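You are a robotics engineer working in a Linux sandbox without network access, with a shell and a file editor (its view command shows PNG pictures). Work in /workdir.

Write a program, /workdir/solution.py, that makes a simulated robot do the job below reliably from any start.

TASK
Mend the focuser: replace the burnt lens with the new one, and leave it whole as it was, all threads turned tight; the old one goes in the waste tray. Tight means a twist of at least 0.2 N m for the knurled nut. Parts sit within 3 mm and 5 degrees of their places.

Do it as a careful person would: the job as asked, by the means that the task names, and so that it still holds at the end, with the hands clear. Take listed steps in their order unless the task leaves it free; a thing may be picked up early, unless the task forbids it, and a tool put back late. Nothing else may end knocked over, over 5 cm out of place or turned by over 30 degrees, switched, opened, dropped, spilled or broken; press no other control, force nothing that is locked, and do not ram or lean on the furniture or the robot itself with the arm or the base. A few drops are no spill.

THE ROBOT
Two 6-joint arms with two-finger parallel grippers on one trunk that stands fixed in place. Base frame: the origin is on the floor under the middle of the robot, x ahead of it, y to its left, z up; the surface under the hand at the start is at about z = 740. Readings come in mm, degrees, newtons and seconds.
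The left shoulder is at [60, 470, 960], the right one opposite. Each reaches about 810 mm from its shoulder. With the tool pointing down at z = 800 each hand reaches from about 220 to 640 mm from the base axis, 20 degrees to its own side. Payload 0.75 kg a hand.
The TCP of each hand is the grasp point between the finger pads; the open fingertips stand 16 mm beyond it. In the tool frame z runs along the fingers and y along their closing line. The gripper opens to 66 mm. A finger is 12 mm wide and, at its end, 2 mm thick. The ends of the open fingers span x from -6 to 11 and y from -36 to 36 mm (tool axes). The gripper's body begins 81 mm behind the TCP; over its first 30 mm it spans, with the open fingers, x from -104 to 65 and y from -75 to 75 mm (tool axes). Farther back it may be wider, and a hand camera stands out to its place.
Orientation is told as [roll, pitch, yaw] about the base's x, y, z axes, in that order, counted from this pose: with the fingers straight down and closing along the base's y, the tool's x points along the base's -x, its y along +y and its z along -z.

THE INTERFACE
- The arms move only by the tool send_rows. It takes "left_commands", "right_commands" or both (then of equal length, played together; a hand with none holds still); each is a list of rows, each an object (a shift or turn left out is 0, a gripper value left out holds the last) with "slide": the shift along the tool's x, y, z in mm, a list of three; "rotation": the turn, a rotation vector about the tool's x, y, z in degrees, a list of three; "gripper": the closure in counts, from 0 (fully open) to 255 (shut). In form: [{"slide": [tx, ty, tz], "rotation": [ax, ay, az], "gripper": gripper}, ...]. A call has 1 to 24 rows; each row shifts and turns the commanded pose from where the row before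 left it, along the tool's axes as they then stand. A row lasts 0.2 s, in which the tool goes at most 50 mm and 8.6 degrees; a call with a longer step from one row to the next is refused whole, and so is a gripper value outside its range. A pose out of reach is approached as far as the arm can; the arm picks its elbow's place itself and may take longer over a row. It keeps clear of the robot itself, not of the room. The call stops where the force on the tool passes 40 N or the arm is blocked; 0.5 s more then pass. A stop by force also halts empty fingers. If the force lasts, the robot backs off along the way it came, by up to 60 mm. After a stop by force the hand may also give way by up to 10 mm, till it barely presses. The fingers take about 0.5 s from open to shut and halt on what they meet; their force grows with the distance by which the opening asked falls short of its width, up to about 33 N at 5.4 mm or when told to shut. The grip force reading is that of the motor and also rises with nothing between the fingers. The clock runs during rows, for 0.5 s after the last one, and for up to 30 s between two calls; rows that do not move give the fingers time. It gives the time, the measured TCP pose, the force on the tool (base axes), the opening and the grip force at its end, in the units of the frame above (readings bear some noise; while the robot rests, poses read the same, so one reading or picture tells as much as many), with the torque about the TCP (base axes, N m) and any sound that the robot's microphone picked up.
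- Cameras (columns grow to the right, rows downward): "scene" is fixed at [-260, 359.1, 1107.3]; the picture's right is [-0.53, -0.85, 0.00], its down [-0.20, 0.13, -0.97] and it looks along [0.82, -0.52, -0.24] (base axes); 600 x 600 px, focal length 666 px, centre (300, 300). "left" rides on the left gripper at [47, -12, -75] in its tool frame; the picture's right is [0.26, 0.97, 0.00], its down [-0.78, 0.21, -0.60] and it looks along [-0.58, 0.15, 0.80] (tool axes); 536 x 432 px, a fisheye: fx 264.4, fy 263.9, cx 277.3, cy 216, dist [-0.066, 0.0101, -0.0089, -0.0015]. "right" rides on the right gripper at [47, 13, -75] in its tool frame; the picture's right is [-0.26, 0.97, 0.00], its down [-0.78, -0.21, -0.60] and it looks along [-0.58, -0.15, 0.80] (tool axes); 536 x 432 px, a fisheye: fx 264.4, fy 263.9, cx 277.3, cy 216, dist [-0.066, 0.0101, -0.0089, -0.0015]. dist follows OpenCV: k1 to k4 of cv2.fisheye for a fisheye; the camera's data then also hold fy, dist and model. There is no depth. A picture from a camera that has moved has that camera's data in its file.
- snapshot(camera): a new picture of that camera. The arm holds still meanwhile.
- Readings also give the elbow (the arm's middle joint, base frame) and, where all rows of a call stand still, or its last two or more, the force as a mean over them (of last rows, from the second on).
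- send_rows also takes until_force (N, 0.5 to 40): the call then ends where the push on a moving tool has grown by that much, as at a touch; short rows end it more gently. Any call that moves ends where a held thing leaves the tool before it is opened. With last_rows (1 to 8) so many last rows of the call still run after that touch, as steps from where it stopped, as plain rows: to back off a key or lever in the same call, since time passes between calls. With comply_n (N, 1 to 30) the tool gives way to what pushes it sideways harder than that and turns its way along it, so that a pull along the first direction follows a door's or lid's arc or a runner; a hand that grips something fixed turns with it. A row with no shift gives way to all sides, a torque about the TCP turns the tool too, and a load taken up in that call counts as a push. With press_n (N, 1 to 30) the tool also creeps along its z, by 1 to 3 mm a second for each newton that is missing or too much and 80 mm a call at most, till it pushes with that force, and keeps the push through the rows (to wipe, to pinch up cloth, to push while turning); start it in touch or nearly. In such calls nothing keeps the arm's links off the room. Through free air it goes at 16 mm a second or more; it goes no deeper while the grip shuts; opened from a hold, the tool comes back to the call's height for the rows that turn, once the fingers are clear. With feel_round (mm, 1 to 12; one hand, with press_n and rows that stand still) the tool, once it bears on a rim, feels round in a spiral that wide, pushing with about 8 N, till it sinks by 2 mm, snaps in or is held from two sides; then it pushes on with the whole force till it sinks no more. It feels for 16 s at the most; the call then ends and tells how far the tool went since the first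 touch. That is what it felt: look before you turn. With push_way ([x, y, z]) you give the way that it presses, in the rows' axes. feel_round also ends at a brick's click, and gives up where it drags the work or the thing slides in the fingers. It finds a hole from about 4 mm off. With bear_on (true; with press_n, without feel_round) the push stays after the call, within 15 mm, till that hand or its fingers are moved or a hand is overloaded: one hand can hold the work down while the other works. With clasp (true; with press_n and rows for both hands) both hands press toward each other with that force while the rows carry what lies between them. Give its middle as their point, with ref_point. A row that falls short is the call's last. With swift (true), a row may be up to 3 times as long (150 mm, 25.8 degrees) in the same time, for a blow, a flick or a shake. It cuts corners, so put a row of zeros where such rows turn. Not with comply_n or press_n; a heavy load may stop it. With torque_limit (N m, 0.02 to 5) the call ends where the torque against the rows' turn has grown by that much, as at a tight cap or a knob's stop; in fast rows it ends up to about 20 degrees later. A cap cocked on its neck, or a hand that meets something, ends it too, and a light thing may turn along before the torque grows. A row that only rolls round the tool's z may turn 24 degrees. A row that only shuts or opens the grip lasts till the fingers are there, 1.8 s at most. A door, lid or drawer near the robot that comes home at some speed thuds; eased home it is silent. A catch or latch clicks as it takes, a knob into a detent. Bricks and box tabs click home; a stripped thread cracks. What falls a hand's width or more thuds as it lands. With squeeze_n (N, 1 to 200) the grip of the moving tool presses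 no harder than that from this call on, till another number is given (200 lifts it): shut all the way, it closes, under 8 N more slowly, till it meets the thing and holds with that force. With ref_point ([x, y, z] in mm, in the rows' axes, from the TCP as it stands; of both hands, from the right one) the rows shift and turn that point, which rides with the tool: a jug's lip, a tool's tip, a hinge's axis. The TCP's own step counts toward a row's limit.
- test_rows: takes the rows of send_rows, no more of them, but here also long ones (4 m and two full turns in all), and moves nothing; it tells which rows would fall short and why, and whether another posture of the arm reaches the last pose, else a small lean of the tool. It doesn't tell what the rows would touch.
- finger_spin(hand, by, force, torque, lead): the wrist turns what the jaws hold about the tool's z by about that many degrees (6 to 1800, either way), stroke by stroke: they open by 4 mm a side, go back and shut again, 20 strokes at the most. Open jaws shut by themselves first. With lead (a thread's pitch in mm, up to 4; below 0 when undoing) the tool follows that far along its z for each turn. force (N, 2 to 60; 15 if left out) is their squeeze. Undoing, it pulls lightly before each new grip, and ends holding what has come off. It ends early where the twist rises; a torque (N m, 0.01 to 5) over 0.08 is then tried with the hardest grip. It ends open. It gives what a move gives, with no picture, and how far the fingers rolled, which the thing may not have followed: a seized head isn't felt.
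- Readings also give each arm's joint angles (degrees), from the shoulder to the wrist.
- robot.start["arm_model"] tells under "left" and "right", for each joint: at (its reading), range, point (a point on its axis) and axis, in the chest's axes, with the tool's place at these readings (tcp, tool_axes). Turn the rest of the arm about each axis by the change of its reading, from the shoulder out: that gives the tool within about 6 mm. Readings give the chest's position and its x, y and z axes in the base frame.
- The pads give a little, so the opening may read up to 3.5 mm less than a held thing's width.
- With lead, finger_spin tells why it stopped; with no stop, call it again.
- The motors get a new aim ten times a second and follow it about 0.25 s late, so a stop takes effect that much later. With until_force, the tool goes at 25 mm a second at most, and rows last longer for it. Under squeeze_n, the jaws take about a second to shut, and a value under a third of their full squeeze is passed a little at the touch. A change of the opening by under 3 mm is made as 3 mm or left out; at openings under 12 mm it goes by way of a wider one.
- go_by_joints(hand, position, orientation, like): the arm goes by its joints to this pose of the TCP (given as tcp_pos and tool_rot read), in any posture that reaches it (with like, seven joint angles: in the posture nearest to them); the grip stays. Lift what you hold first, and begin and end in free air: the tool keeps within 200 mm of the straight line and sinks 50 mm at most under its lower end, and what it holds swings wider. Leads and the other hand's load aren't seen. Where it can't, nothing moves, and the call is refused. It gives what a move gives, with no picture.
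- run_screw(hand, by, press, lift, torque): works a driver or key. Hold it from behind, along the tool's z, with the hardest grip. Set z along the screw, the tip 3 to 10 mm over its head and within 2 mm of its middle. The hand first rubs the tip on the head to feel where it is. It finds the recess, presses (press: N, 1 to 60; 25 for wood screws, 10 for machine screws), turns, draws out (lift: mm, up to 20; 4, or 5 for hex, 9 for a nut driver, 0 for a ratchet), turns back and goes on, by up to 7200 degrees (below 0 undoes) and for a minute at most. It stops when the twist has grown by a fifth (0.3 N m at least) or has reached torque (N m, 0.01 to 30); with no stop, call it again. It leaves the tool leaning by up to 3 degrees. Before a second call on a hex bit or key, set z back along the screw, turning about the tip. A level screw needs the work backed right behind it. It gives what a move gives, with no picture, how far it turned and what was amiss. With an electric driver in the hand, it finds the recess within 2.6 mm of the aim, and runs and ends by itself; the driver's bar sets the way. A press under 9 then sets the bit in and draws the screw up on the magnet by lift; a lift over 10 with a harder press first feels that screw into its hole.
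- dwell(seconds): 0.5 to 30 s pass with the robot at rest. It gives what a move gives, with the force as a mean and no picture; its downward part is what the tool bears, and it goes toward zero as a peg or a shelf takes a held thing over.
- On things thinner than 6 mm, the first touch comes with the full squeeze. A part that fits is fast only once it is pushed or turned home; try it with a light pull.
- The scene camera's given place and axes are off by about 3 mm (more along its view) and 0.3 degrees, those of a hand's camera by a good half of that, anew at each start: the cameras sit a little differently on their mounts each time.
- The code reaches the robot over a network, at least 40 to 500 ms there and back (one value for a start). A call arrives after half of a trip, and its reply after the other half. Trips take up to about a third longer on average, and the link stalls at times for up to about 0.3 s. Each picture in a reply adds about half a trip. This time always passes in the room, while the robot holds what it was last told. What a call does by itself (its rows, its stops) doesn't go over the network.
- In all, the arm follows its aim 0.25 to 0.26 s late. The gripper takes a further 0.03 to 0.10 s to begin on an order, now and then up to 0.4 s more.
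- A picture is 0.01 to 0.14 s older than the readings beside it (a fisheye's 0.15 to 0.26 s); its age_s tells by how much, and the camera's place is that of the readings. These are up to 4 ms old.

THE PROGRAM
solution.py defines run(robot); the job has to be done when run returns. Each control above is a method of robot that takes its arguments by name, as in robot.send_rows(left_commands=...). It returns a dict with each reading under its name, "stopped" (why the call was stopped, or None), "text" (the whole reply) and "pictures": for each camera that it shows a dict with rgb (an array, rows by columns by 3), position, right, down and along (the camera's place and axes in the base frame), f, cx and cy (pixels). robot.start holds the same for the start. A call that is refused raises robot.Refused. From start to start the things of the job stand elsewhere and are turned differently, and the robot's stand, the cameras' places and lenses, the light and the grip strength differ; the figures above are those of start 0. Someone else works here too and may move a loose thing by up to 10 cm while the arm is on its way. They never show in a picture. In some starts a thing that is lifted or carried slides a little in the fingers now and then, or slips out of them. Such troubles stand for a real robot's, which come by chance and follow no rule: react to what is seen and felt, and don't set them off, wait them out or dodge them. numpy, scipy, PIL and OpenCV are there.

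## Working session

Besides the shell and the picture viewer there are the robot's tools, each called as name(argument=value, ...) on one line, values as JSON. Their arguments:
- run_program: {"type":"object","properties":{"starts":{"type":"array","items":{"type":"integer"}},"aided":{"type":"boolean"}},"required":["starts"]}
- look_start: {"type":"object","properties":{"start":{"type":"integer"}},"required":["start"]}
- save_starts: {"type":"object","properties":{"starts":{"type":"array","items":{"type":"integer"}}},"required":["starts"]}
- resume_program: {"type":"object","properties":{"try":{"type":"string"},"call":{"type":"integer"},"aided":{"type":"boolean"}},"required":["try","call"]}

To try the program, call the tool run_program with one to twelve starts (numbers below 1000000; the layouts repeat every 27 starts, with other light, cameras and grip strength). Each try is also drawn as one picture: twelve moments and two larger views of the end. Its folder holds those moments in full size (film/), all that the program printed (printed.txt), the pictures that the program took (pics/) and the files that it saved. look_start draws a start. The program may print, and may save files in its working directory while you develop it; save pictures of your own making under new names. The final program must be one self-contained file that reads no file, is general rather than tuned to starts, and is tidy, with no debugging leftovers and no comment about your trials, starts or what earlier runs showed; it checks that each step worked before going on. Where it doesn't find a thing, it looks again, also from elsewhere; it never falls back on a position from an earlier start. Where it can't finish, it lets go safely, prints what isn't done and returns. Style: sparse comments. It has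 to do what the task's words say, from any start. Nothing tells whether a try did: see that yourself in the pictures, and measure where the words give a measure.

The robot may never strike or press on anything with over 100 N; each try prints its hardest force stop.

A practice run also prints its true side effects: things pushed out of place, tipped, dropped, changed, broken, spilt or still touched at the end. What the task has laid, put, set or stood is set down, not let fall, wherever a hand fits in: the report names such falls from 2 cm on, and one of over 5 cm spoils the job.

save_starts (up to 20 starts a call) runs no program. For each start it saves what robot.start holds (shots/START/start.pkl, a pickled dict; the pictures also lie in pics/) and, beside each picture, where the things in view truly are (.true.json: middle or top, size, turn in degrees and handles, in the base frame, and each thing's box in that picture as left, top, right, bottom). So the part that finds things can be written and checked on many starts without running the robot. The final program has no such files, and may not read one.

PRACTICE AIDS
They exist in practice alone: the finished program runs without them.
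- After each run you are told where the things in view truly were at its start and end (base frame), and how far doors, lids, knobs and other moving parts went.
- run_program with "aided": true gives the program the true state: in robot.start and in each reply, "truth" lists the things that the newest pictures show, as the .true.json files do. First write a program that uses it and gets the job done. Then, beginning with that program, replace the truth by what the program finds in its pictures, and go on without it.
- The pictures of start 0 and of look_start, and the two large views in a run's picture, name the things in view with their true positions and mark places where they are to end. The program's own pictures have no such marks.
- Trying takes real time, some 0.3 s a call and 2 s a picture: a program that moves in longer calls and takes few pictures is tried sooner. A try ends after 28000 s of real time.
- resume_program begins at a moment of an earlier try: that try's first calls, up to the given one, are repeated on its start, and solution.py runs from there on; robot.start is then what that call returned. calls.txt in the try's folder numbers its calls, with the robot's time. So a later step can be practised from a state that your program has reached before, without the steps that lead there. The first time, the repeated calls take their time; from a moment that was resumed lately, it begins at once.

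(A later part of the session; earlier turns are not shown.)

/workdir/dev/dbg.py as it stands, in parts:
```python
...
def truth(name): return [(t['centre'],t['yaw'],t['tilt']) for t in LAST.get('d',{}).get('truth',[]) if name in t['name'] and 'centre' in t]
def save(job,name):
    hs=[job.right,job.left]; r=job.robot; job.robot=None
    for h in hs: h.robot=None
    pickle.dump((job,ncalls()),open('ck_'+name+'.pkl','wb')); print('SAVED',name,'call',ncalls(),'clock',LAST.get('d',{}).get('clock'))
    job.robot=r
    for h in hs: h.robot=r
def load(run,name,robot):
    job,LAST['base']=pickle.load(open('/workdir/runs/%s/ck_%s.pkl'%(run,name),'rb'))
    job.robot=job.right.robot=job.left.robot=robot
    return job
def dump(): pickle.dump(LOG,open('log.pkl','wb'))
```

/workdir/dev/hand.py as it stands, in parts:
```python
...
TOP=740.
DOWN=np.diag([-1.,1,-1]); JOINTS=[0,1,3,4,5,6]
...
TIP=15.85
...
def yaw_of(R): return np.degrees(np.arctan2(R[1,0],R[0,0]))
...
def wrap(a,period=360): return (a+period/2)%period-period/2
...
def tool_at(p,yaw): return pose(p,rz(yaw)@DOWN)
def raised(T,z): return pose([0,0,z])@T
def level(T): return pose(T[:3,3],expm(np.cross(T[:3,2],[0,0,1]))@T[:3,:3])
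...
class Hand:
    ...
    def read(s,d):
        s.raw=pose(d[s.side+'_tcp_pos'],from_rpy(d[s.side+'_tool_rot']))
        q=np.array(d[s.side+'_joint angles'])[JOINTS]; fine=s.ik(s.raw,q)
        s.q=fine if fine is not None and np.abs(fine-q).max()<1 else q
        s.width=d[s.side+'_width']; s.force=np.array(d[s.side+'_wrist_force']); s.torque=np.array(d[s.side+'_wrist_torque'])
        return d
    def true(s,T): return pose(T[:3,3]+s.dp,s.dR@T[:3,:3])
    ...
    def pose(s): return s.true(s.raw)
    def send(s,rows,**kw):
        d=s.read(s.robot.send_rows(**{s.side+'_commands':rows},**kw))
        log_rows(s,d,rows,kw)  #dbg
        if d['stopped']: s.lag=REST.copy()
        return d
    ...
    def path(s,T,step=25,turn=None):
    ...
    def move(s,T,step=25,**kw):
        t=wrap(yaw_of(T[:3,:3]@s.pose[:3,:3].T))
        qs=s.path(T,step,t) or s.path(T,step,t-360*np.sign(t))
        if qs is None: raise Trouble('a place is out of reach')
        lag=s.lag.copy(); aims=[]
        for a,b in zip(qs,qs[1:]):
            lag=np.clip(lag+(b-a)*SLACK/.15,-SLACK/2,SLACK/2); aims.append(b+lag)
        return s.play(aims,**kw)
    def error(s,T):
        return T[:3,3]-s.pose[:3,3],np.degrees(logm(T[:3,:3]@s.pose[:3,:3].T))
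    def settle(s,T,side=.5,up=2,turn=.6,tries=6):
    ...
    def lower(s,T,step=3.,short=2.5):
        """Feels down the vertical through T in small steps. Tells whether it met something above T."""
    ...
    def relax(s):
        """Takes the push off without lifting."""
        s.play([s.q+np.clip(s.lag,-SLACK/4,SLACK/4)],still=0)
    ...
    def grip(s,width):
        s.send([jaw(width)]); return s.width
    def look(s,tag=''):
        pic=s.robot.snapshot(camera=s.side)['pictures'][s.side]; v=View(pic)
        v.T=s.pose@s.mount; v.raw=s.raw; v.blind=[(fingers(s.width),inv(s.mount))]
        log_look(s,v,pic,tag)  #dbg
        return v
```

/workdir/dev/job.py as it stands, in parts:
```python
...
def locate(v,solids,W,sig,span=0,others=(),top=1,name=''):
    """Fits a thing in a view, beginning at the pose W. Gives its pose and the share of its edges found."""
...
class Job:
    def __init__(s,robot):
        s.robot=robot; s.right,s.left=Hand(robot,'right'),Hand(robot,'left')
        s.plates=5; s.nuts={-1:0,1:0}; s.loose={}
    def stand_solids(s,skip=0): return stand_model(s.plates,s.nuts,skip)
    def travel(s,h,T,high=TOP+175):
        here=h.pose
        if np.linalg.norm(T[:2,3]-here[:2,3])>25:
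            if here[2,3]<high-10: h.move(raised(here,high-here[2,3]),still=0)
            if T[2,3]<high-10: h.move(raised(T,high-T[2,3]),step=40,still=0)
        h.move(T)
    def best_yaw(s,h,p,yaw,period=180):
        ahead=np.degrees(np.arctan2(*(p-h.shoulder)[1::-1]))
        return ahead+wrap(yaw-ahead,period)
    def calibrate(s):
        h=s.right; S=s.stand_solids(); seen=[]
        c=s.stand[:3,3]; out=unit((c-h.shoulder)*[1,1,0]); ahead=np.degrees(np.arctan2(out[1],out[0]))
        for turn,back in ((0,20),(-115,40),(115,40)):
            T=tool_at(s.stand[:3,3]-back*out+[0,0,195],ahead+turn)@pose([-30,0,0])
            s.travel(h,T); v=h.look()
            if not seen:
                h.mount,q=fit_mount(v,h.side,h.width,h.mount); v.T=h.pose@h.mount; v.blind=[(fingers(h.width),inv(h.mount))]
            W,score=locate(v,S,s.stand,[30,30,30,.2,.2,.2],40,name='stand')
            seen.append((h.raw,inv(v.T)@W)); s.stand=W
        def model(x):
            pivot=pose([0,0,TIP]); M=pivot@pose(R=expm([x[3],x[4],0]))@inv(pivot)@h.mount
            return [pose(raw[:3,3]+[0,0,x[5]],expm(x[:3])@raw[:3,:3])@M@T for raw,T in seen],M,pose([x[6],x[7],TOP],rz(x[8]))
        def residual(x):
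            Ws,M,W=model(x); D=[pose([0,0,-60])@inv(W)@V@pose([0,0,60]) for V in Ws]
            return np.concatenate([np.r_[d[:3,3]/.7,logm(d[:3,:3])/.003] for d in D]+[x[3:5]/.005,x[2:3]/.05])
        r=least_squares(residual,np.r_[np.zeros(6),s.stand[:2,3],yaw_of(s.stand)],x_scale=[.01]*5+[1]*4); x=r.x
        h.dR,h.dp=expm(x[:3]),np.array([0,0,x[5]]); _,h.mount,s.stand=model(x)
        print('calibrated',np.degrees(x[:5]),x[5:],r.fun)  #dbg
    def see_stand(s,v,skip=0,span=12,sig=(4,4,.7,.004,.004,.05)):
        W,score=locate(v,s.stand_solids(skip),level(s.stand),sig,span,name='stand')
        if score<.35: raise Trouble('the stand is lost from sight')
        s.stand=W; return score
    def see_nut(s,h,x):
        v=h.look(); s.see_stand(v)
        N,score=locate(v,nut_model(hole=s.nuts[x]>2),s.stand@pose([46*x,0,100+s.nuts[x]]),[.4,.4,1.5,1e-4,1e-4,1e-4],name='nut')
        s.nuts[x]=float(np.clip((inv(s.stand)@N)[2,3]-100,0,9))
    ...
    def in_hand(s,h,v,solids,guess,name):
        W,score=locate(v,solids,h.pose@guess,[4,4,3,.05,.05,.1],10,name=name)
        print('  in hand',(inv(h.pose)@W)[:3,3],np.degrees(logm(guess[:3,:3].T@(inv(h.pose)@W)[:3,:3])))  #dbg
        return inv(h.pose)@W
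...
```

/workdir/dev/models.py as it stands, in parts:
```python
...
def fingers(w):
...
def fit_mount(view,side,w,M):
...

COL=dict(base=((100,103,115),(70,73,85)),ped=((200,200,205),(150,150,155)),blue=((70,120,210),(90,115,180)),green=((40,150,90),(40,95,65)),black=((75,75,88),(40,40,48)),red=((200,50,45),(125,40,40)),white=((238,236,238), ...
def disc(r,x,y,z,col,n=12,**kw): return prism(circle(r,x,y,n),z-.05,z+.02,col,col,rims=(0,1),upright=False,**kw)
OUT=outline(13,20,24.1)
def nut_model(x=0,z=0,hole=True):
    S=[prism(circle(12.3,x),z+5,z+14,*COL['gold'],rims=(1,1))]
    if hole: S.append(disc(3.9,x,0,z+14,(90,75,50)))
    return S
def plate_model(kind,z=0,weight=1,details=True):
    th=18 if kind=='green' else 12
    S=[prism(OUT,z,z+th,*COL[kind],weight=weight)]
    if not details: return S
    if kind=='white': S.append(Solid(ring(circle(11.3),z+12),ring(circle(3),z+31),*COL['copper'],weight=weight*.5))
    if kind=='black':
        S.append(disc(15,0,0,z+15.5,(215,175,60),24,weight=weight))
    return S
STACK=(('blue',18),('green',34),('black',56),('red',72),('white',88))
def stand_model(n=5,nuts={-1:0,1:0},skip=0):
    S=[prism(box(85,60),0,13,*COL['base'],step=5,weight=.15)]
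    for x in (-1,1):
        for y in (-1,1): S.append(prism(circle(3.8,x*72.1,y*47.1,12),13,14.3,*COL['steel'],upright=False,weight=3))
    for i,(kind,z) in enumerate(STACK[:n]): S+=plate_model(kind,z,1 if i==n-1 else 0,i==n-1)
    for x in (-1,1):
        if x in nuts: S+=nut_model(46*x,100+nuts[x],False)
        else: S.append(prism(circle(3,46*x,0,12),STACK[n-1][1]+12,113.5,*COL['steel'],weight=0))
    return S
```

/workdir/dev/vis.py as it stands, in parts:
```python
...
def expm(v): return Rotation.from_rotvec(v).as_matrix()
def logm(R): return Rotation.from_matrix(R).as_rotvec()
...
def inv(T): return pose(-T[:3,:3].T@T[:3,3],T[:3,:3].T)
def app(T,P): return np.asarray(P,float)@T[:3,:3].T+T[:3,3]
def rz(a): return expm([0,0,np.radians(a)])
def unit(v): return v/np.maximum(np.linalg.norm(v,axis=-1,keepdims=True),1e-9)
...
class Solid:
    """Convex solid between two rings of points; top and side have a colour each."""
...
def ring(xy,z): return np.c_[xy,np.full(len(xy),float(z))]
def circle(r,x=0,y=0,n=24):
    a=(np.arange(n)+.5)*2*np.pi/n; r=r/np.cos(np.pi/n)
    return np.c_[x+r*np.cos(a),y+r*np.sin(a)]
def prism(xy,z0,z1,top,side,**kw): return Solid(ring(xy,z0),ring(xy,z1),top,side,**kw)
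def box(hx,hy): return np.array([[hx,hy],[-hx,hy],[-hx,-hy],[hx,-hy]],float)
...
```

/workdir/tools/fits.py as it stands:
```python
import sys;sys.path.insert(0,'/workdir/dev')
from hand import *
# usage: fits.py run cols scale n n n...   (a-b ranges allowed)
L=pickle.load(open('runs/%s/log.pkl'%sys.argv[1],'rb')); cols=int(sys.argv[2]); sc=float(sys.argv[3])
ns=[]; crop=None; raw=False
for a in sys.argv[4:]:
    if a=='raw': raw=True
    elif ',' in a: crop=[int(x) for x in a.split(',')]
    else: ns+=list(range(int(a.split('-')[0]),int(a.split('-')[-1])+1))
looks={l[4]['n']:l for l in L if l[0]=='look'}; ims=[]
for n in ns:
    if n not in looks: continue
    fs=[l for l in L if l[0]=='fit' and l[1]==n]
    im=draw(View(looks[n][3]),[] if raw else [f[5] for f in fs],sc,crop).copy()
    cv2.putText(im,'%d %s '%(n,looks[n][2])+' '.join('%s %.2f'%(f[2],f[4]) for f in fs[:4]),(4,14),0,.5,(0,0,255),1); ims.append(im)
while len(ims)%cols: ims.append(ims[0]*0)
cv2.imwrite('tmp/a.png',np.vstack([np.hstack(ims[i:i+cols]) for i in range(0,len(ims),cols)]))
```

View /workdir/tmp/a.png

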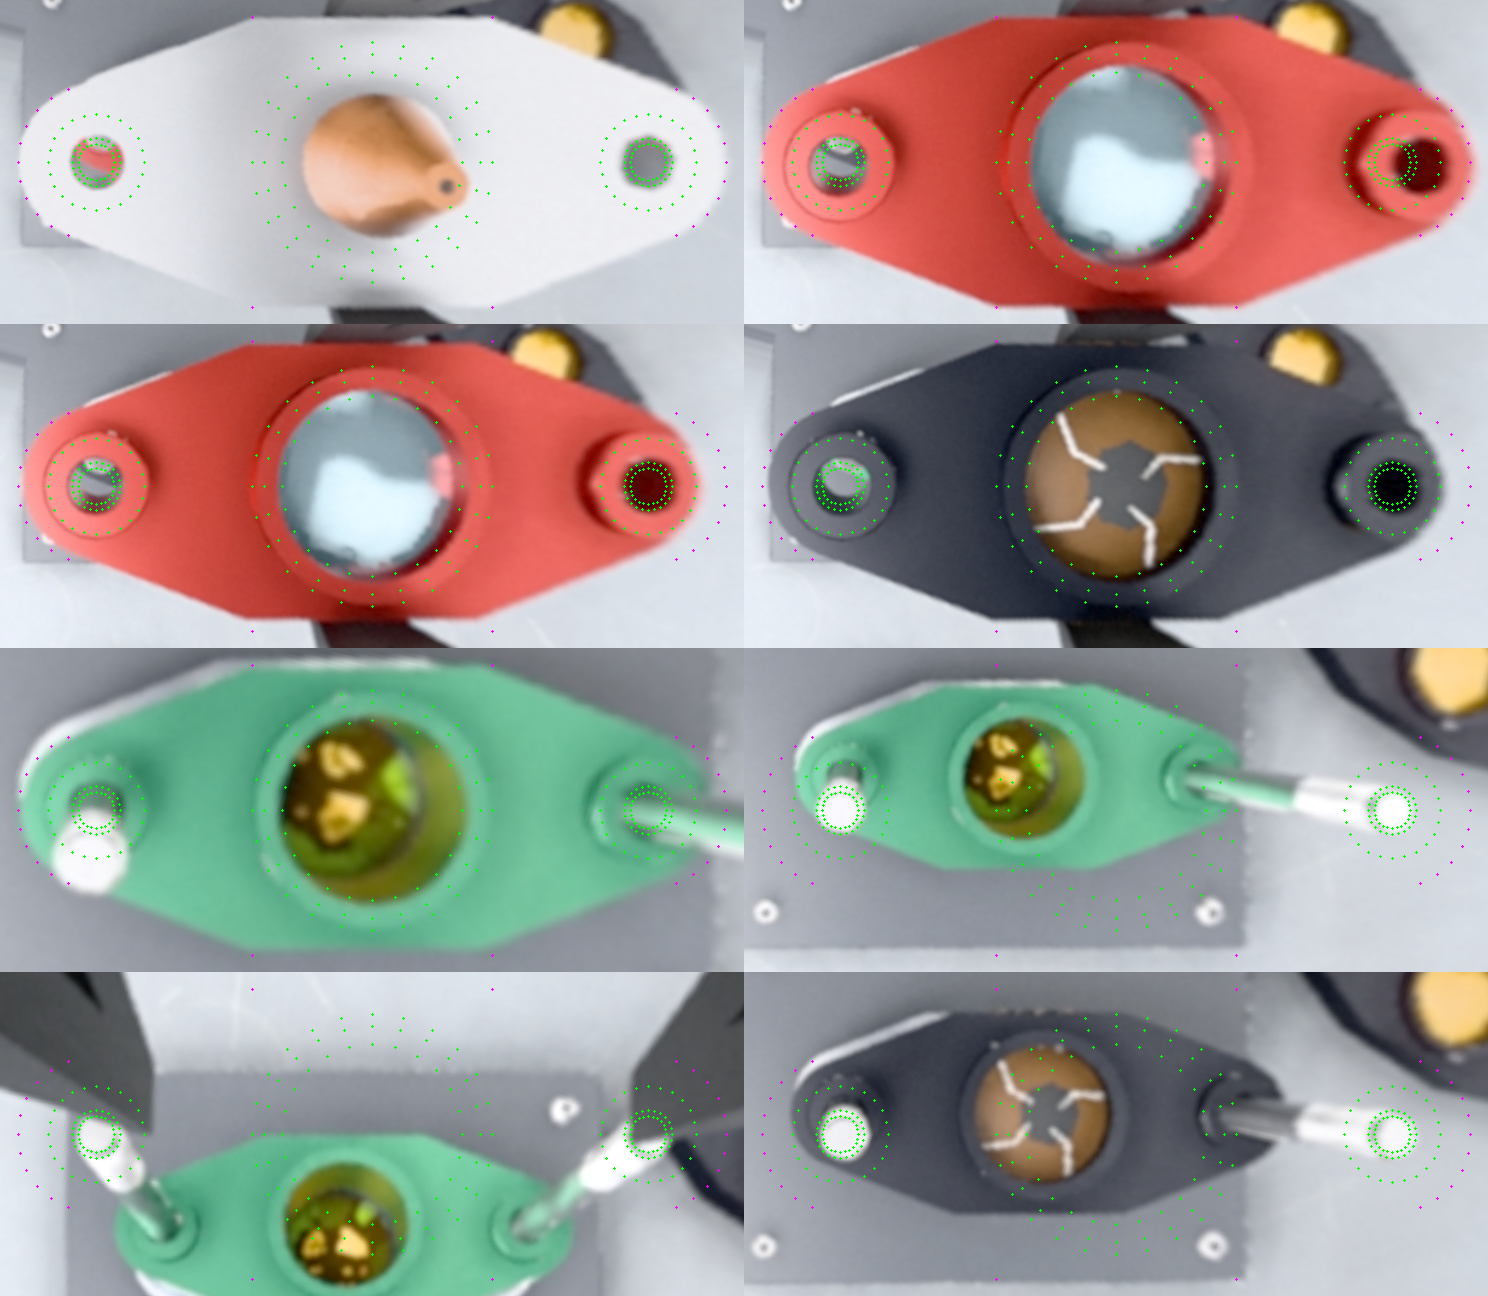

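```bash
cd /workdir; python3 - <<'E'
s=open('dev/models.py').read()
a=s.index("def plate_model"); b=s.index("STACK=")
s=s[:a]+'''GLASS=dict(green=(70,70,20),burnt=(125,85,45),lens=(215,175,60),red=(170,200,215))
def plate_model(kind,z=0,weight=1,details=True):
    th=18 if kind=='green' else 12
    S=[prism(OUT,z,z+th,*COL[kind],weight=weight)]
    if not details: return S
    if kind=='white': S.append(Solid(ring(circle(11.3),z+12),ring(circle(3.4),z+31),*COL['copper'],weight=weight*.5))
    else: S.append(disc(15.6,0,0,z+th+4,GLASS[kind],24,weight=weight*.3))
    return S
'''+s[b:]
s=s.replace("black=((75,75,88),(40,40,48))","burnt=((65,65,78),(40,40,48)),lens=((65,65,78),(40,40,48))").replace("('black',56)","('lens',56)")
a=s.index("def stand_model")
s=s[:a]+'''SEAT=dict(blue=18,green=34,burnt=56,lens=56,red=72,white=88)
POST=113.5
def stand_model(stack,nuts):
    S=[prism(box(85,60),0,13,*COL['base'],step=5,weight=.15)]
    for x in (-1,1):
        for y in (-1,1): S.append(prism(circle(3.8,x*72.1,y*47.1,12),13,14.3,*COL['steel'],upright=False,weight=3))
    for kind in stack: S+=plate_model(kind,SEAT[kind],kind==stack[-1],kind==stack[-1])
    for x in (-1,1):
        if x in nuts: S+=nut_model(46*x,100+nuts[x],False)
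        else: S.append(prism(circle(3.9,46*x,0,12),SEAT[stack[-1]]+12,POST,*COL['steel'],weight=0))
    return S
'''
s=s.replace("STACK=(('blue',18),('green',34),('lens',56),('red',72),('white',88))\n","")
open('dev/models.py','w').write(s)
s=open('dev/job.py').read()
s=s.replace("s.plates=5;","s.stack=['blue','green','burnt','red','white'];")
s=s.replace("def stand_solids(s,skip=0): return stand_model(s.plates,s.nuts,skip)","def stand_solids(s): return stand_model(s.stack,s.nuts)")
s=s.replace("def see_stand(s,v,skip=0,span=12,sig=(4,4,.7,.004,.004,.05)):\n        W,score=locate(v,s.stand_solids(skip),level(s.stand),sig,span,name='stand')","def see_stand(s,v,span=12,sig=(4,4,.7,.004,.004,.05)):\n        W,score=locate(v,s.stand_solids(),level(s.stand),sig,span,name='stand')")
s+='''
    def pick(s,h,name):
        S=plate_model(name); W=s.loose[name]; h.grip(66)
        def grasp(W): return tool_at(app(W,[0,0,3+TIP]),s.best_yaw(h,W[:3,3],yaw_of(W)))@pose([-3,0,0])
        s.travel(h,raised(grasp(W),80)@pose([-15,0,0])); W,sc=locate(h.look(),S,W,[30,30,4,.01,.01,.3],30,name=name)
        h.move(raised(grasp(W),28),still=2); W,sc=locate(h.look(),S,level(W),[5,5,2,.01,.01,.1],10,name=name)
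        h.move(grasp(W),step=8); h.settle(grasp(W),side=1,turn=1); print(h.error(grasp(W)),h.grip(0))
        held=inv(h.pose)@W; h.move(raised(h.pose,30)); return held
'''
open('dev/job.py','w').write(s)
E
cat > solution.py <<'E'
import sys;sys.path.insert(0,'/workdir/dev')
from job import *
def run(robot):
  try:
    j=load('012_start7','bare',robot); h=j.right; j.stack=['blue','green']; j.loose['burnt']=j.loose['black']
    y=j.best_yaw(h,j.stand[:3,3],yaw_of(j.stand))
    h.move(tool_at(app(j.stand,[0,0,145]),y)@pose([-3,0,0]),still=3); j.see_stand(h.look())
    held=j.pick(h,'burnt'); S=plate_model('burnt')
    F=pose(R=rz(0 if (tool_at([0,0,0],y)@held)[:3,0]@j.stand[:3,0]>0 else 180))
    j.travel(h,j.stand@pose([0,0,POST+12])@F@inv(held)); h.send([{}])
    v=h.look(); held=j.in_hand(h,v,S,held,'burnt')
    locate(v,j.stand_solids(),j.stand,[2,2,.2,.001,.001,.02],others=[(S,h.pose@held)],name='stand')
    save(j,'hover')
    for off in ((0,0,0),(1,0,0),(0,1,0),(-1,0,0),(0,-1,0),(0,0,1.2),(0,0,-1.2),(2,0,0),(0,2,0),(-2,0,0),(0,-2,0)):
        G=lambda z:j.stand@pose([off[0],off[1],z],rz(off[2]))@F@inv(held)
        h.move(G(POST+12),step=6); h.move(G(POST+7),step=3); ok=h.settle(G(POST+6),side=.4,up=2.5,turn=.35)
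        hit=h.lower(G(POST-9)); P=inv(j.stand)@h.pose@held@F
        print(off,ok,'hit',hit,P[:3,3],round(yaw_of(P),2),truth('stand'))
        h.move(raised(h.pose,POST+12-P[2,3]),step=5,still=2)
        v=h.look(); held=j.in_hand(h,v,S,held,'burnt')
        locate(v,j.stand_solids(),j.stand,[2,2,.2,.001,.001,.02],others=[(S,h.pose@held)],name='stand')
  finally: dump()
E
```

```text
(no output)
```

resume_program(try="012_start7", call=256, aided=true)

```text
start 7: the program ran to its end; ended at 517 s after 151 calls; force stops 2, the hardest at 47 N; side effects: none; picture: runs/013_start7/film.png
truly, at the start (base frame, mm): service stand middle [484.0, -212.0, 797.0], turned -39.0 degrees; collimator middle [484.0, -212.0, 766.0], turned -39.0 degrees; spacer block middle [484.0, -212.0, 785.0], turned -39.0 degrees; lens middle [623.0, -283.0, 748.0], turned -72.0 degrees; cover glass middle [484.0, -212.0, 820.0], turned -39.0 degrees; nozzle plate middle [484.0, -212.0, 843.0], turned -39.0 degrees; knurled nut middle [448.0, -183.0, 847.0], turned -39.0 degrees; knurled nut middle [520.0, -241.0, 847.0], turned -39.0 degrees; burnt lens middle [484.0, -212.0, 804.0], turned -39.0 degrees; waste tray top [510.0, 180.0, 744.0], turned -90.0 degrees; waste tray middle [510.0, 180.0, 755.0], turned -90.0 degrees; cylinder barrel middle [245.0, 240.0, 765.0], turned -81.0 degrees
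truly, at the end (base frame, mm): service stand middle [484.0, -212.0, 797.0], turned -39.0 degrees; collimator middle [484.0, -212.0, 766.0], turned -39.0 degrees; spacer block middle [484.0, -213.0, 785.0], turned -39.0 degrees; lens middle [623.0, -283.0, 748.0], turned -72.0 degrees; cover glass middle [430.0, -403.0, 748.0], turned -1.0 degrees; nozzle plate middle [330.0, -291.0, 755.0], turned -2.0 degrees; knurled nut middle [279.0, -122.0, 747.0], turned 135.0 degrees; knurled nut middle [280.0, -192.0, 747.0], turned 162.0 degrees; burnt lens middle [484.0, -212.0, 804.0], turned -39.0 degrees; cylinder barrel middle [245.0, 240.0, 765.0], turned -81.0 degrees; leaflet middle [838.0, -130.0, 873.0], turned -93.0 degrees; waste tray middle [510.0, 180.0, 755.0], turned -90.0 degrees
  -0.7 ] [ 0.13 -0.06 -0.08] [1.  0.9 2.6]
    lower 8.4 [ 0.61 -0.3   0.4 ] [ 0.04  0.   -0.18] [1.6 1.9 2.1]
    lower 5.0 [ 0.51 -0.7  -0.2 ] [ 0.04  0.   -0.18] [2.1 1.7 2.5]
    lower 2.0 [ 0.31 -0.5   0.3 ] [ 0.06 -0.13 -0.18] [-0.3  1.1  1.3]
    lower 0.0 [0.11 0.4  0.43] [ 0.07 -0.14  0.02] [1.3 0.6 2.1]
(2, 0, 0) True hit False [  2.15  -0.42 104.09] -0.02 [([484.0, -212.0, 797.0], -39.0, 0)]
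  see 11 burnt 0.23 [ 490.34 -212.19  865.59] -39.0 tilt [0.66 0.51] moved [ 3.2  -0.38  0.32]
  in hand [ 4.51 -3.96 16.32] [-0.45  0.05 -0.2 ]
  see 11 stand 0.98 [ 485.1  -209.41  740.56] -38.8 tilt [-0.  0.] moved [0.1  0.32 0.01]
    lower 10.5 [0.71 0.02 0.  ] [ 0.08 -0.   -0.08] [2.5 0.9 2.5]
    lower 7.5 [0.41 0.42 0.  ] [ 0.09 -0.01  0.02] [1.5 2.3 2.9]
    lower 4.5 [0.41 1.22 0.6 ] [ 0.03 -0.09  0.01] [0.5 1.3 1.7]
    lower 0.9 [0.01 1.12 1.3 ] [ 0.11 -0.14 -0.09] [0.5 0.6 1.8]
(0, 2, 0) True hit False [  0.68   1.06 104.08] 0.09 [([484.0, -212.0, 797.0], -39.0, 0)]
  see 12 burnt 0.23 [ 483.22 -208.63  866.39] -38.2 tilt [0.48 0.49] moved [-3.26  0.01 -0.05]
  in hand [ 7.21 -5.78 16.38] [-0.41  0.04  0.46]
  see 12 stand 0.94 [ 484.45 -209.04  740.56] -39.4 tilt [-0.  0.] moved [-0.55  0.68  0.01]
    lower 9.8 [0.88 0.34 0.1 ] [ 0.13 -0.01  0.05] [1.7 1.1 2.3]
    lower 6.7 [0.38 0.04 1.2 ] [ 0.13 -0.01  0.05] [1.3 1.3 3.1]
    lower 2.5 [0.78 0.54 0.3 ] [-0.02 -0.03 -0.05] [1.8 0.9 1.8]
    lower 0.0 [0.08 0.94 1.74] [ 0.06 -0.09 -0.05] [0.5 0.3 1.8]
(-2, 0, 0) True hit False [ -1.48  -0.82 102.77] 0.05 [([484.0, -212.0, 797.0], -39.0, 0)]
  see 13 burnt 0.26 [ 482.56 -209.33  864.31] -39.2 tilt [-0.12 -0.22] moved [-0.46 -0.18 -0.22]
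  in hand [ 7.49 -6.18 16.6 ] [ 0.45  0.03 -0.52]
  see 13 stand 0.96 [ 484.25 -209.04  740.55] -39.3 tilt [-0.  0.] moved [-0.74  0.68  0.  ]
    lower 11.0 [-0.99 -1.1  -1.8 ] [-0.35  0.32  0.17] [0.5 0.9 2.8]
    lower 8.0 [-0.49 -0.7  -1.7 ] [-0.27  0.26  0.17] [0.1 1.  2.1]
    lower 5.0 [-0.29 -0.3   0.6 ] [-0.1   0.03 -0.33] [-4.2 -3.2 -0.1]
    lower 1.4 [-0.79  0.   -1.4 ] [0.06 0.04 0.17] [-0.8 -1.4  2. ]
    lower 0.0 [-0.79 -0.2  -0.89] [-0.12  0.16 -0.13] [ 0.7 -0.2  2.2]
(0, -2, 0) False hit False [  0.52  -1.31 105.36] 0.13 [([484.0, -212.0, 797.0], -39.0, 0)]
  see 14 burnt 0.27 [ 482.19 -209.64  869.11] -38.5 tilt [ 0.89 -0.36] moved [-1.98  1.37  1.6 ]
  in hand [ 9.88 -6.15 14.99] [-0.37  0.99  0.02]
  see 14 stand 0.96 [ 484.44 -209.14  740.55] -39.2 tilt [-0.  0.] moved [-0.56  0.59  0.01]
```

```bash
cd /workdir; head -64 runs/013_start7/printed.txt | cut -c1-200; python3 tools/fits.py 013_start7 3 1 0-5
```

```text
  see 0 stand 0.44 [ 485.   -209.72  740.54] -38.8 tilt [-0.    0.01] moved [ 0.24 -1.11  0.35]
  see 1 burnt 0.05 [ 329.   -406.28  742.05] 5.5 tilt [-0.62  0.12] moved [26.36 13.22  0.36]
  see 2 burnt 0.04 [ 330.65 -405.27  742.4 ] 5.8 tilt [-0.02  0.  ] moved [1.65 1.02 0.35]
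(array([-0.17, -0.06,  0.53]), array([ 0.27, -0.15, -0.12])) 0.0
  see 3 burnt 0.21 [ 483.02 -209.43  867.3 ] -38.9 tilt [ 0.09 -0.08] moved [-3.23 -0.81 -0.12]
  in hand [ 5.17 -3.47 18.38] [ 0.18 -0.07 -0.11]
  see 3 stand 0.96 [ 484.49 -209.46  740.55] -39.2 tilt [-0.  0.] moved [-0.51  0.26  0.01]
SAVED hover call 275 clock 383.0
    lower 11.9 [-0.06  1.26  0.2 ] [-0.11  0.05  0.03] [2.8 1.  2.3]
    lower 8.7 [0.04 1.16 0.5 ] [-0.13  0.19  0.03] [2.3 0.7 2.4]
    lower 5.2 [1.14 1.56 2.1 ] [ 0.14 -0.28  0.03] [1.4 0.4 2.4]
    lower 0.1 [0.84 0.66 1.  ] [ 0.06 -0.22  0.03] [1.7 0.8 2.8]
(0, 0, 0) True hit False [ -0.29  -1.1  103.67] -0.03 [([484.0, -212.0, 797.0], -39.0, 0)]
  see 4 burnt 0.18 [ 478.52 -209.55  861.65] -40.6 tilt [-0.73  1.23] moved [-3.84  0.06 -2.37]
  in hand [ 8.19 -5.8  20.8 ] [-0.18 -1.47 -1.68]
  see 4 stand 0.95 [ 484.39 -209.1   740.55] -39.1 tilt [-0.  0.] moved [-0.6   0.63  0.01]
    lower 13.0 [-0.05  0.4  -1.1 ] [-0.01  0.19 -0.08] [-1.  -0.8  1.4]
    lower 10.0 [-0.25  0.6  -1.1 ] [ 0.07  0.13 -0.09] [1.1 1.1 2.9]
    lower 7.0 [-0.25  0.4   0.3 ] [ 0.07  0.13 -0.09] [1.5 0.  2.3]
    lower 3.7 [-0.35  0.4   0.6 ] [0.15 0.06 0.01] [ 0.9 -0.5  1.8]
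    lower 0.1 [-0.25  0.2   0.1 ] [ 0.11 -0.03  0.41] [2.2 0.8 2.4]
(1, 0, 0) False hit False [  1.3    0.03 104.46] -0.41 [([484.0, -212.0, 797.0], -39.0, 0)]
  see 5 burnt 0.31 [ 487.24 -210.56  866.63] -38.8 tilt [ 0.35 -0.39] moved [ 0.45 -0.99  0.66]
  in hand [ 7.26 -6.32 20.11] [-0.01  0.66  0.38]
  see 5 stand 0.95 [ 484.21 -209.4   740.55] -39.1 tilt [-0.  0.] moved [-0.78  0.33  0.  ]
    lower 10.4 [0.66 0.77 0.2 ] [ 0.43 -0.1   0.02] [1.6 0.  3.4]
    lower 7.2 [ 0.06  0.27 -0.7 ] [ 0.43 -0.1   0.02] [1.  1.8 2.4]
    lower 4.2 [ 1.06 -0.23  0.8 ] [0.05 0.06 0.03] [2.2 1.2 1.8]
    lower 0.4 [ 0.56 -0.43 -0.7 ] [-0.11  0.18  0.04] [1.5 0.7 2.9]
    lower 0.0 [1.86 0.47 2.28] [ 0.25 -0.34  0.02] [-4.9 -2.4 -0.8]
(0, 1, 0) True hit False [ -1.2   -0.67 102.29] -0.02 [([484.0, -212.0, 797.0], -39.0, 0)]
  see 6 burnt 0.23 [ 484.84 -210.29  866.05] -39.3 tilt [0.54 0.17] moved [1.74 0.32 0.59]
  in hand [ 6.08 -5.02 19.47] [ 0.03  0.11 -0.61]
  see 6 stand 0.96 [ 484.27 -209.47  740.55] -39.3 tilt [-0.  0.] moved [-0.73  0.25  0.01]
    lower 12.6 [ 0.7   0.52 -0.4 ] [ 0.3  -0.01  0.33] [1.1 1.2 2.2]
    lower 9.6 [ 0.4   0.42 -0.6 ] [0.14 0.11 0.34] [1.4 1.  2.3]
    lower 6.6 [0.5  0.22 1.1 ] [-0.17 -0.41 -0.17] [-0.2  0.2  1.4]
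    lower 2.5 [-0.1   0.62  0.3 ] [-0.05 -0.25 -0.16] [0.3 0.7 2.4]
    lower 0.0 [-0.1   0.42 -0.03] [-0.13 -0.19 -0.16] [ 2.6 -0.2  2.7]
(-1, 0, 0) False hit False [ -0.72  -0.29 104.55] 0.16 [([484.0, -212.0, 797.0], -39.0, 0)]
  see 7 burnt 0.32 [ 484.08 -209.48  865.69] -39.0 tilt [ 0.31 -0.45] moved [-0.22 -0.29  0.51]
  in hand [ 6.1  -5.39 18.96] [ 0.2   0.5  -0.12]
  see 7 stand 0.96 [ 484.21 -209.13  740.55] -39.3 tilt [-0.  0.] moved [-0.79  0.6   0.01]
    lower 10.6 [ 0.38  0.48 -1.5 ] [-0.09  0.04  0.06] [1.6 0.8 2.3]
    lower 7.6 [ 0.68  0.78 -0.4 ] [-0.09  0.04  0.06] [1.  1.  2.1]
    lower 4.6 [1.18 0.98 0.6 ] [-0.01 -0.02  0.06] [1.2 0.3 1.8]
    lower 1.0 [0.88 0.68 1.1 ] [-0.09  0.03  0.16] [ 1.4 -0.1  2.3]
(0, -1, 0) True hit False [ -0.29  -2.04 104.4 ] -0.16 [([484.0, -212.0, 797.0], -39.0, 0)]
  see 8 burnt 0.24 [ 484.4  -210.93  862.22] -39.4 tilt [0.45 0.31] moved [1.61 0.68 0.13]
  in hand [ 5.22 -3.89 18.8 ] [-0.21  0.05 -0.52]
  see 8 stand 0.84 [ 484.48 -209.52  740.55] -39.2 tilt [-0.  0.] moved [-0.51  0.21  0.  ]
    lower 9.6 [-0.45 -0.77  1.1 ] [-0.12 -0.12 -0.32] [0.7 0.2 2. ]
    lower 5.5 [ 0.65 -0.37  1.9 ] [-0.04 -0.18 -0.42] [2.5 0.5 2.3]
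    lower 0.6 [-0.75 -0.17  0.4 ] [0.02 0.02 0.08] [1.6 0.4 2.3]
    lower 0.0 [-0.05 -0.47  0.78] [ 0.1  -0.03  0.08] [1.7 1.6 2.7]
(0, 0, 1.2) True hit False [ -0.25   0.37 103.73] 1.12 [([484.0, -212.0, 797.0], -39.0, 0)]
  see 9 burnt 0.25 [ 482.08 -210.01  865.38] -39.6 tilt [ 0.32 -0.33] moved [-1.74 -0.51  1.5 ]
  in hand [ 6.36 -5.31 17.32] [ 0.26  0.5  -1.94]
  see 9 stand 0.96 [ 484.56 -209.09  740.54] -39.1 tilt [-0.    0.01] moved [-0.44  0.63 -0.  ]
    lower 11.5 [0.03 0.24 0.2 ] [ 0.04 -0.35  0.01] [-1.9 -0.9  1.1]
    lower 8.3 [-1.67 -0.56  0.2 ] [-0.27  0.24  0.12] [2.3 1.6 2.4]
    lower 5.1 [-0.57  0.14  1.4 ] [-0.06 -0.16  0.12] [-1.7 -1.9  1.1]
    lower 0.7 [-0.67 -0.06  0.2 ] [-0.06 -0.16  0.12] [2.4 1.2 2.6]
    lower 0.0 [-0.47 -0.06  0.61] [-0.06 -0.16  0.12] [2.  0.6 2.8]
```

View /workdir/tmp/a.png

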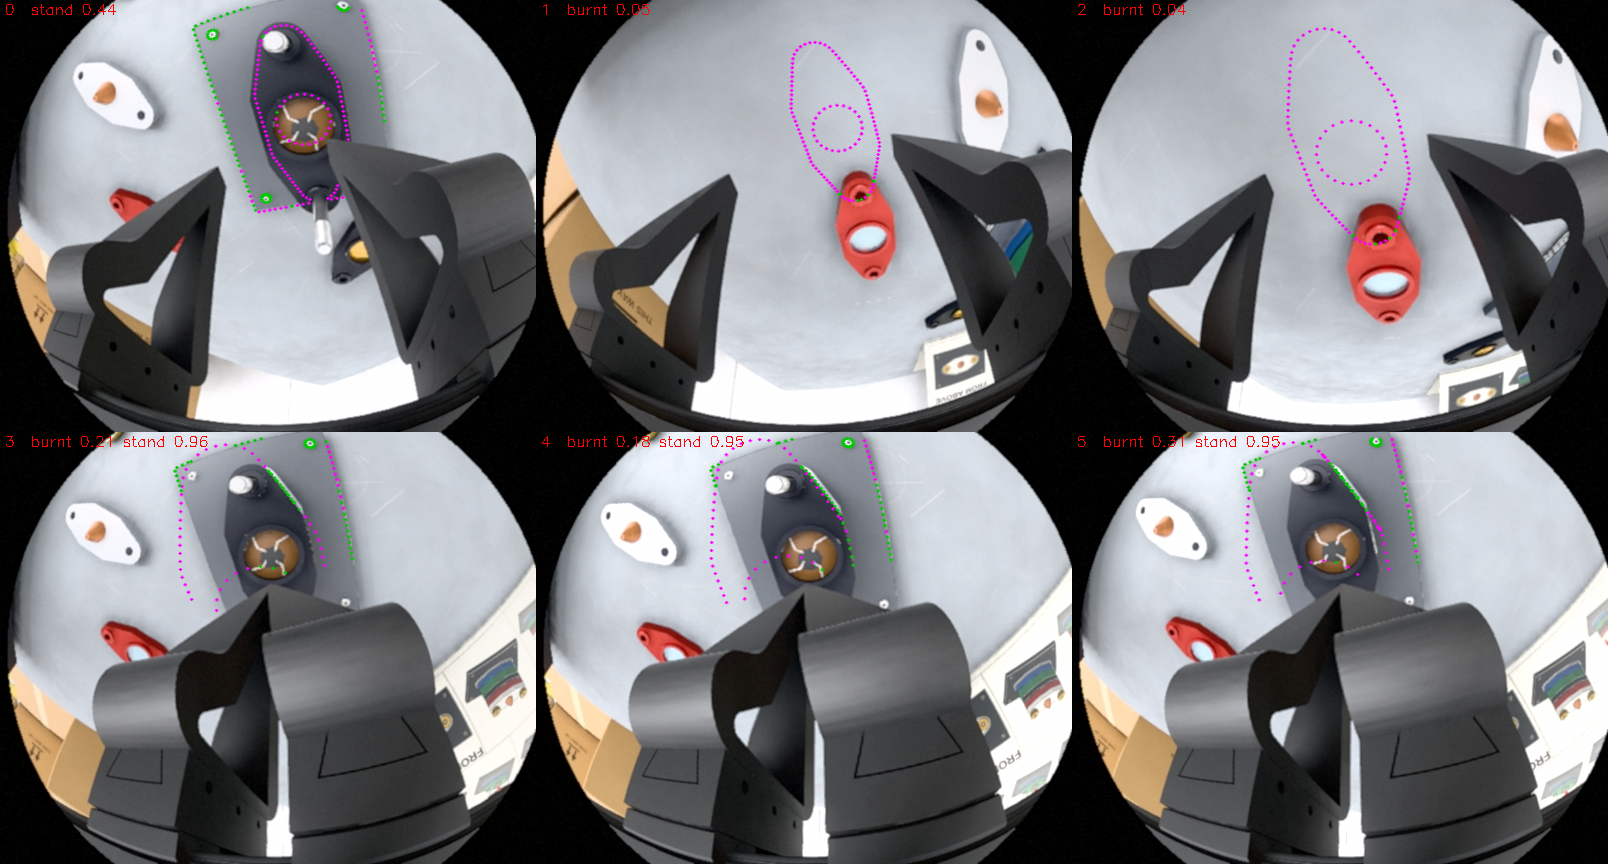

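```bash
cd /workdir; python3 - <<'E'
import sys;sys.path.insert(0,'/workdir/dev')
from hand import *
import json,glob
im=np.full((4*330,7*260,3),255,np.uint8)
for n in range(27):
    T={}
    for f in glob.glob('shots/%d/pics/*.true.json'%n):
        for t in json.load(open(f))['things']:
            if 'centre' in t: T[t['name']]=t
    o=np.array([n%7*260+130,n//7*330+330]); P=lambda p:(o+np.c_[-(p[:,1]+100)*.3,-(p[:,0]-0)*.33]).astype(np.int32)
    def poly(t,xy,col):
        W=pose(t['centre'],rz(t['yaw'])); cv2.polylines(im,[P(app(W,ring(xy,0)))],True,col,1,cv2.LINE_AA)
    s=T['service stand']; poly(s,box(85,60),(0,0,0)); poly(s,OUT,(0,0,255))
    if 'lens' in T: poly(T['lens'],OUT,(0,140,200))
    if 'waste tray' in T: poly(T['waste tray'],box(95,60),(0,100,255))
    if 'leaflet' in T: poly(T['leaflet'],box(T['leaflet']['size'][0]/2,T['leaflet']['size'][1]/2),(150,150,150))
    if 'cylinder barrel' in T: poly(T['cylinder barrel'],circle(16),(255,0,0))
    a=np.radians(np.linspace(0,75,30))
    for sg in (-1,1): cv2.polylines(im,[P(np.c_[60+575*np.cos(a),sg*(470-575*np.sin(a))][8:])],False,(0,200,0))
    cv2.putText(im,'%d t%d l%d'%(n,s['tilt'],T.get('lens',{}).get('tilt',-1)),tuple(o+[-120,-15]),0,.5,(0,0,0))
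cv2.imwrite('tmp/a.png',im)
E
```

```text
(no output)
```

View /workdir/tmp/a.png

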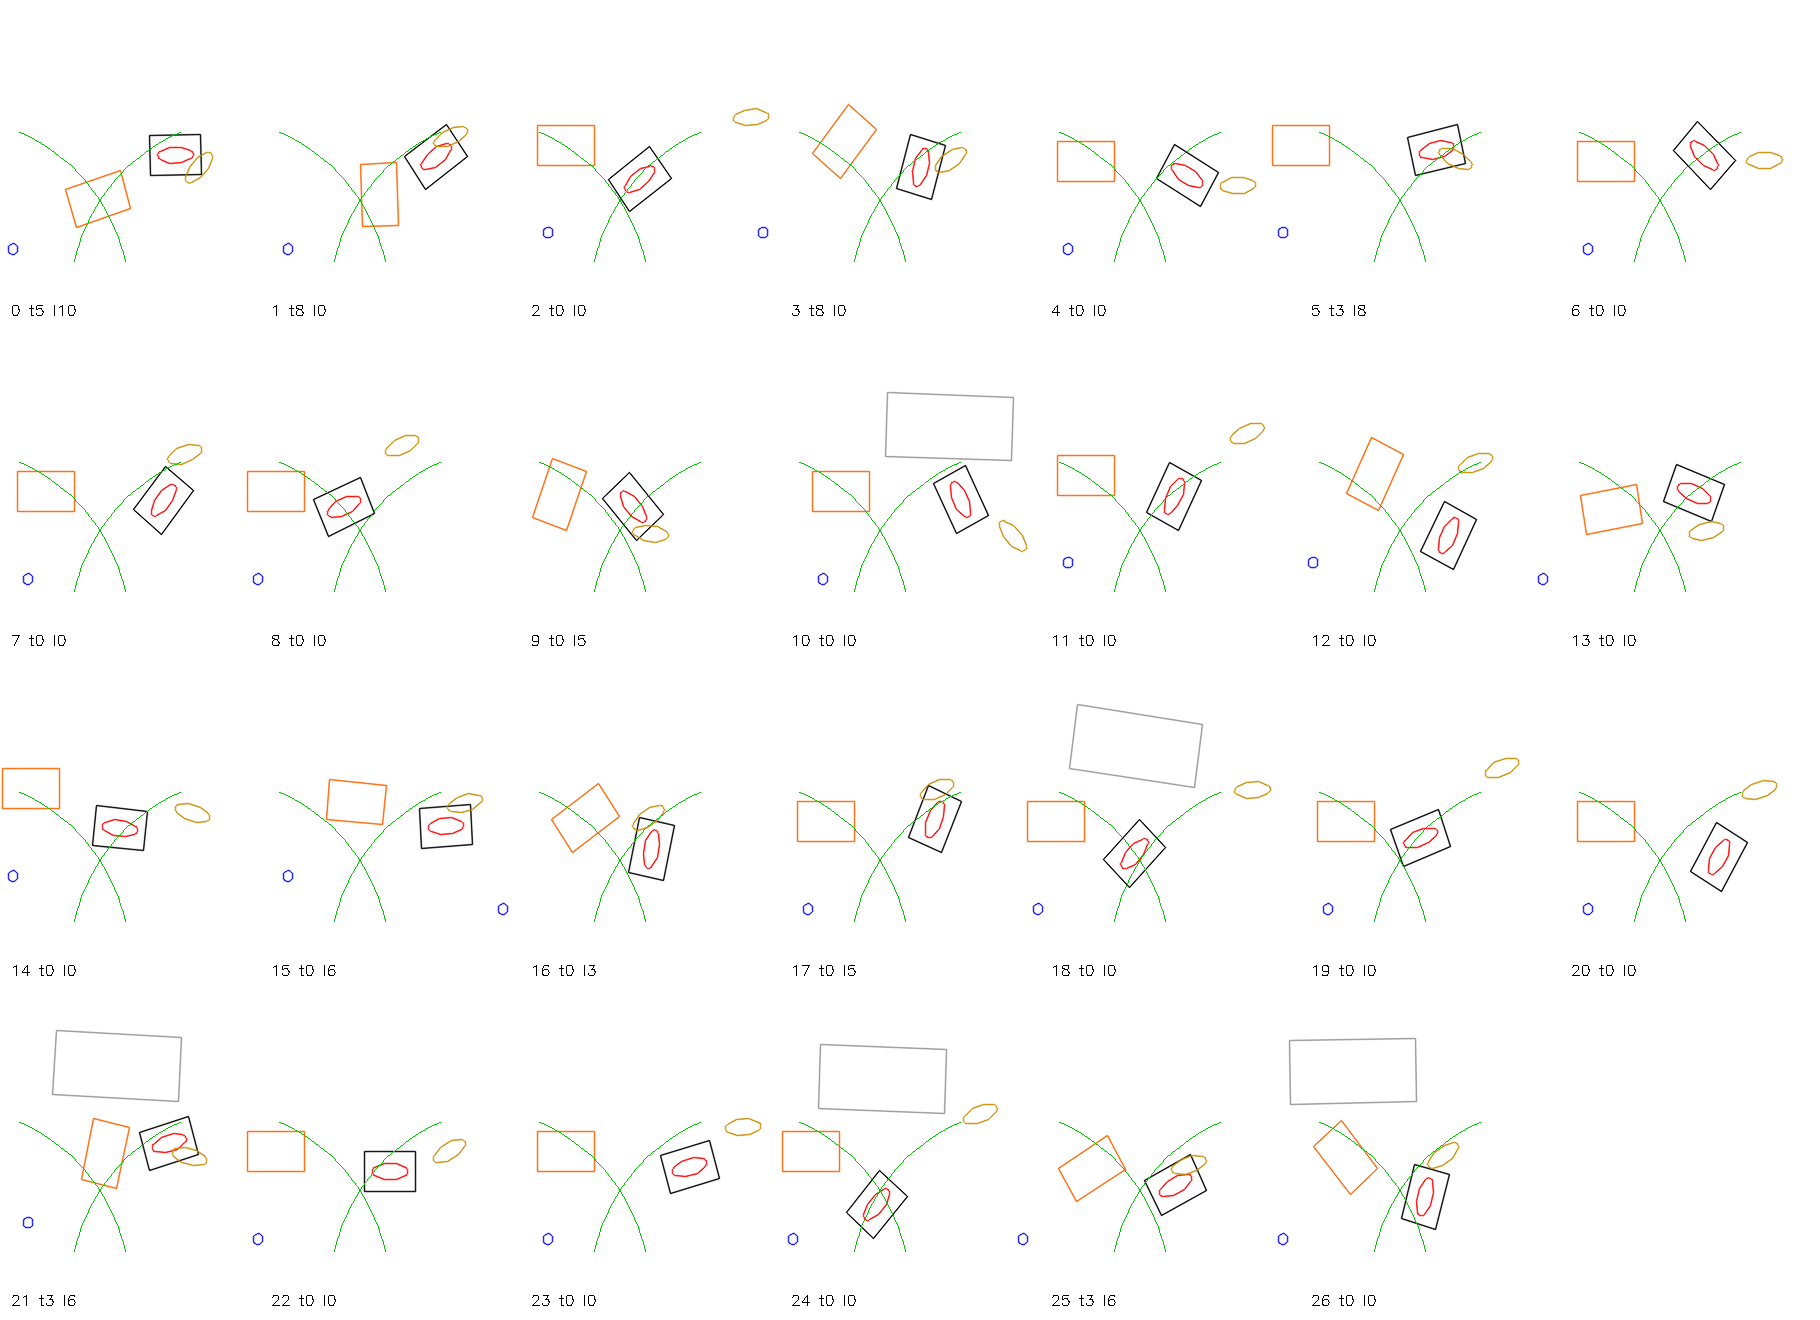

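```bash
cd /workdir; python3 - <<'E'
s=open('dev/job.py').read()
a=s.index("    def calibrate"); b=s.index("    def see_stand")
s=s[:a]+'''    def calibrate(s):
        h=s.right; S=s.stand_solids(); seen=[]
        out=unit((s.stand[:3,3]-h.shoulder)*[1,1,0]); ahead=np.degrees(np.arctan2(out[1],out[0]))
        for turn,back,z in ((0,20,260),(-115,40,185),(0,60,175),(115,40,185)):
            p=s.stand[:3,3]-back*out; p[2]=TOP+z
            s.travel(h,s.within(h,tool_at(p,ahead+turn)@pose([-30,0,0]))); v=h.look()
            if not seen:
                h.mount,q=fit_mount(v,h.side,h.width,h.mount); v.T=h.pose@h.mount; v.blind=[(fingers(h.width),inv(h.mount))]
            W,score=locate(v,S,s.stand,[30,30,30,.2,.2,.2],40,name='stand')
            seen.append((h.raw,inv(v.T)@W)); s.stand=W
        def model(x):
            pivot=pose([0,0,TIP]); M=pivot@pose(R=expm([x[3],x[4],0]))@inv(pivot)@h.mount
            return [pose(raw[:3,3]+[0,0,x[5]],expm(x[:3])@raw[:3,:3])@M@T for raw,T in seen],M,pose(x[6:9],expm([x[9],x[10],0])@rz(x[11]))
        def residual(x,firm):
            Ws,M,W=model(x); D=[pose([0,0,-60])@inv(W)@V@pose([0,0,60]) for V in Ws]
            return np.concatenate([np.r_[d[:3,3]/.7,logm(d[:3,:3])/.003] for d in D]+[x[3:5]/.005,x[:3]/.05,x[5:6]/3,firm*np.r_[x[8]-TOP,x[9:11]*300]])
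        for firm in (0,10):
            r=least_squares(residual,np.r_[np.zeros(6),s.stand[:3,3],0,0,yaw_of(s.stand)],x_scale=[.01]*5+[1]*4+[.01,.01,1],args=(firm,)); x=r.x
            print('calibrated',np.degrees(x[:5]),x[5:9],np.degrees(x[9:11]),x[11],round(r.cost,1))  #dbg
            if np.hypot(*x[9:11])>.03: break
        h.dR,h.dp=expm(x[:3]),np.array([0,0,x[5]]); _,h.mount,s.stand=model(x)
    def within(s,h,T,most=594):
        """Draws a pose toward the shoulder until the arm reaches it."""
        d=app(T,[0,0,-200])-h.shoulder; r=np.hypot(*d[:2]); limit=np.sqrt(most**2-d[2]**2)
        return pose(np.r_[d[:2]/r*min(0,limit-r),0])@T
'''+s[b:]
s=s.replace("        h.move(T)\n","        h.move(T,still=2)\n")
open('dev/job.py','w').write(s)
E
cat > solution.py <<'E'
import sys;sys.path.insert(0,'/workdir/dev')
from job import *
def run(robot):
  try:
    j=Job(robot); h=j.right
    T={t['name']:t for t in robot.start['truth']}
    c=T['service stand']['centre']; j.stand=pose([c[0],c[1],740],rz(T['service stand']['yaw']))
    j.left.move(tool_at([300,350,1030],0))
    j.calibrate(); print(truth('stand'),truth('lens'))
    y=j.best_yaw(h,j.stand[:3,3],yaw_of(j.stand)); F=pose(R=rz(180*round(wrap(y-yaw_of(j.stand))/180))@DOWN)
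    G=lambda z:j.stand@pose([0,0,z])@F@pose([-3,0,0])
    j.travel(h,G(145)); j.stand,sc=locate(h.look(),j.stand_solids(),j.stand,[5,5,3,.02,.02,.05],15,name='stand')
    h.move(G(88+TIP),step=8); h.settle(G(88+TIP),side=1,up=3,turn=1); h.grip(0); P=h.pose
    L=pose(P[:3,3],rz(y)@DOWN)
    for z in (5,10,15,20,25,30,35,40):
        h.move(raised(P if z<20 else L,z)@pose([0,0,0]),step=5,free=False); print(z,h.pose[:3,3]-P[:3,3],h.force,h.torque,h.lag,h.width,truth('stand'),truth('lens')[:1])
    h.look()
    out=unit((j.stand[:3,3]-np.array(T['lens']['centre']))*[1,1,0])
    for u in (25,50,75):
        h.move(pose(out*u)@raised(L,40),step=8,free=False); print(u,h.pose[:3,3]-P[:3,3],h.force,h.torque,h.width,truth('stand'),truth('lens')[:1])
    h.look()
    for z in (30,20,10,5,0,-5,-10):
        h.move(pose(out*u)@raised(L,z),step=4,free=False); print(z,h.pose[:3,3]-P[:3,3],h.force,h.lag,truth('stand'),truth('lens')[:1])
        if h.force[2]>8: break
    h.relax(); h.grip(66); h.move(raised(h.pose,70),still=2); h.look()
  finally: dump()
E
```

```text
(no output)
```

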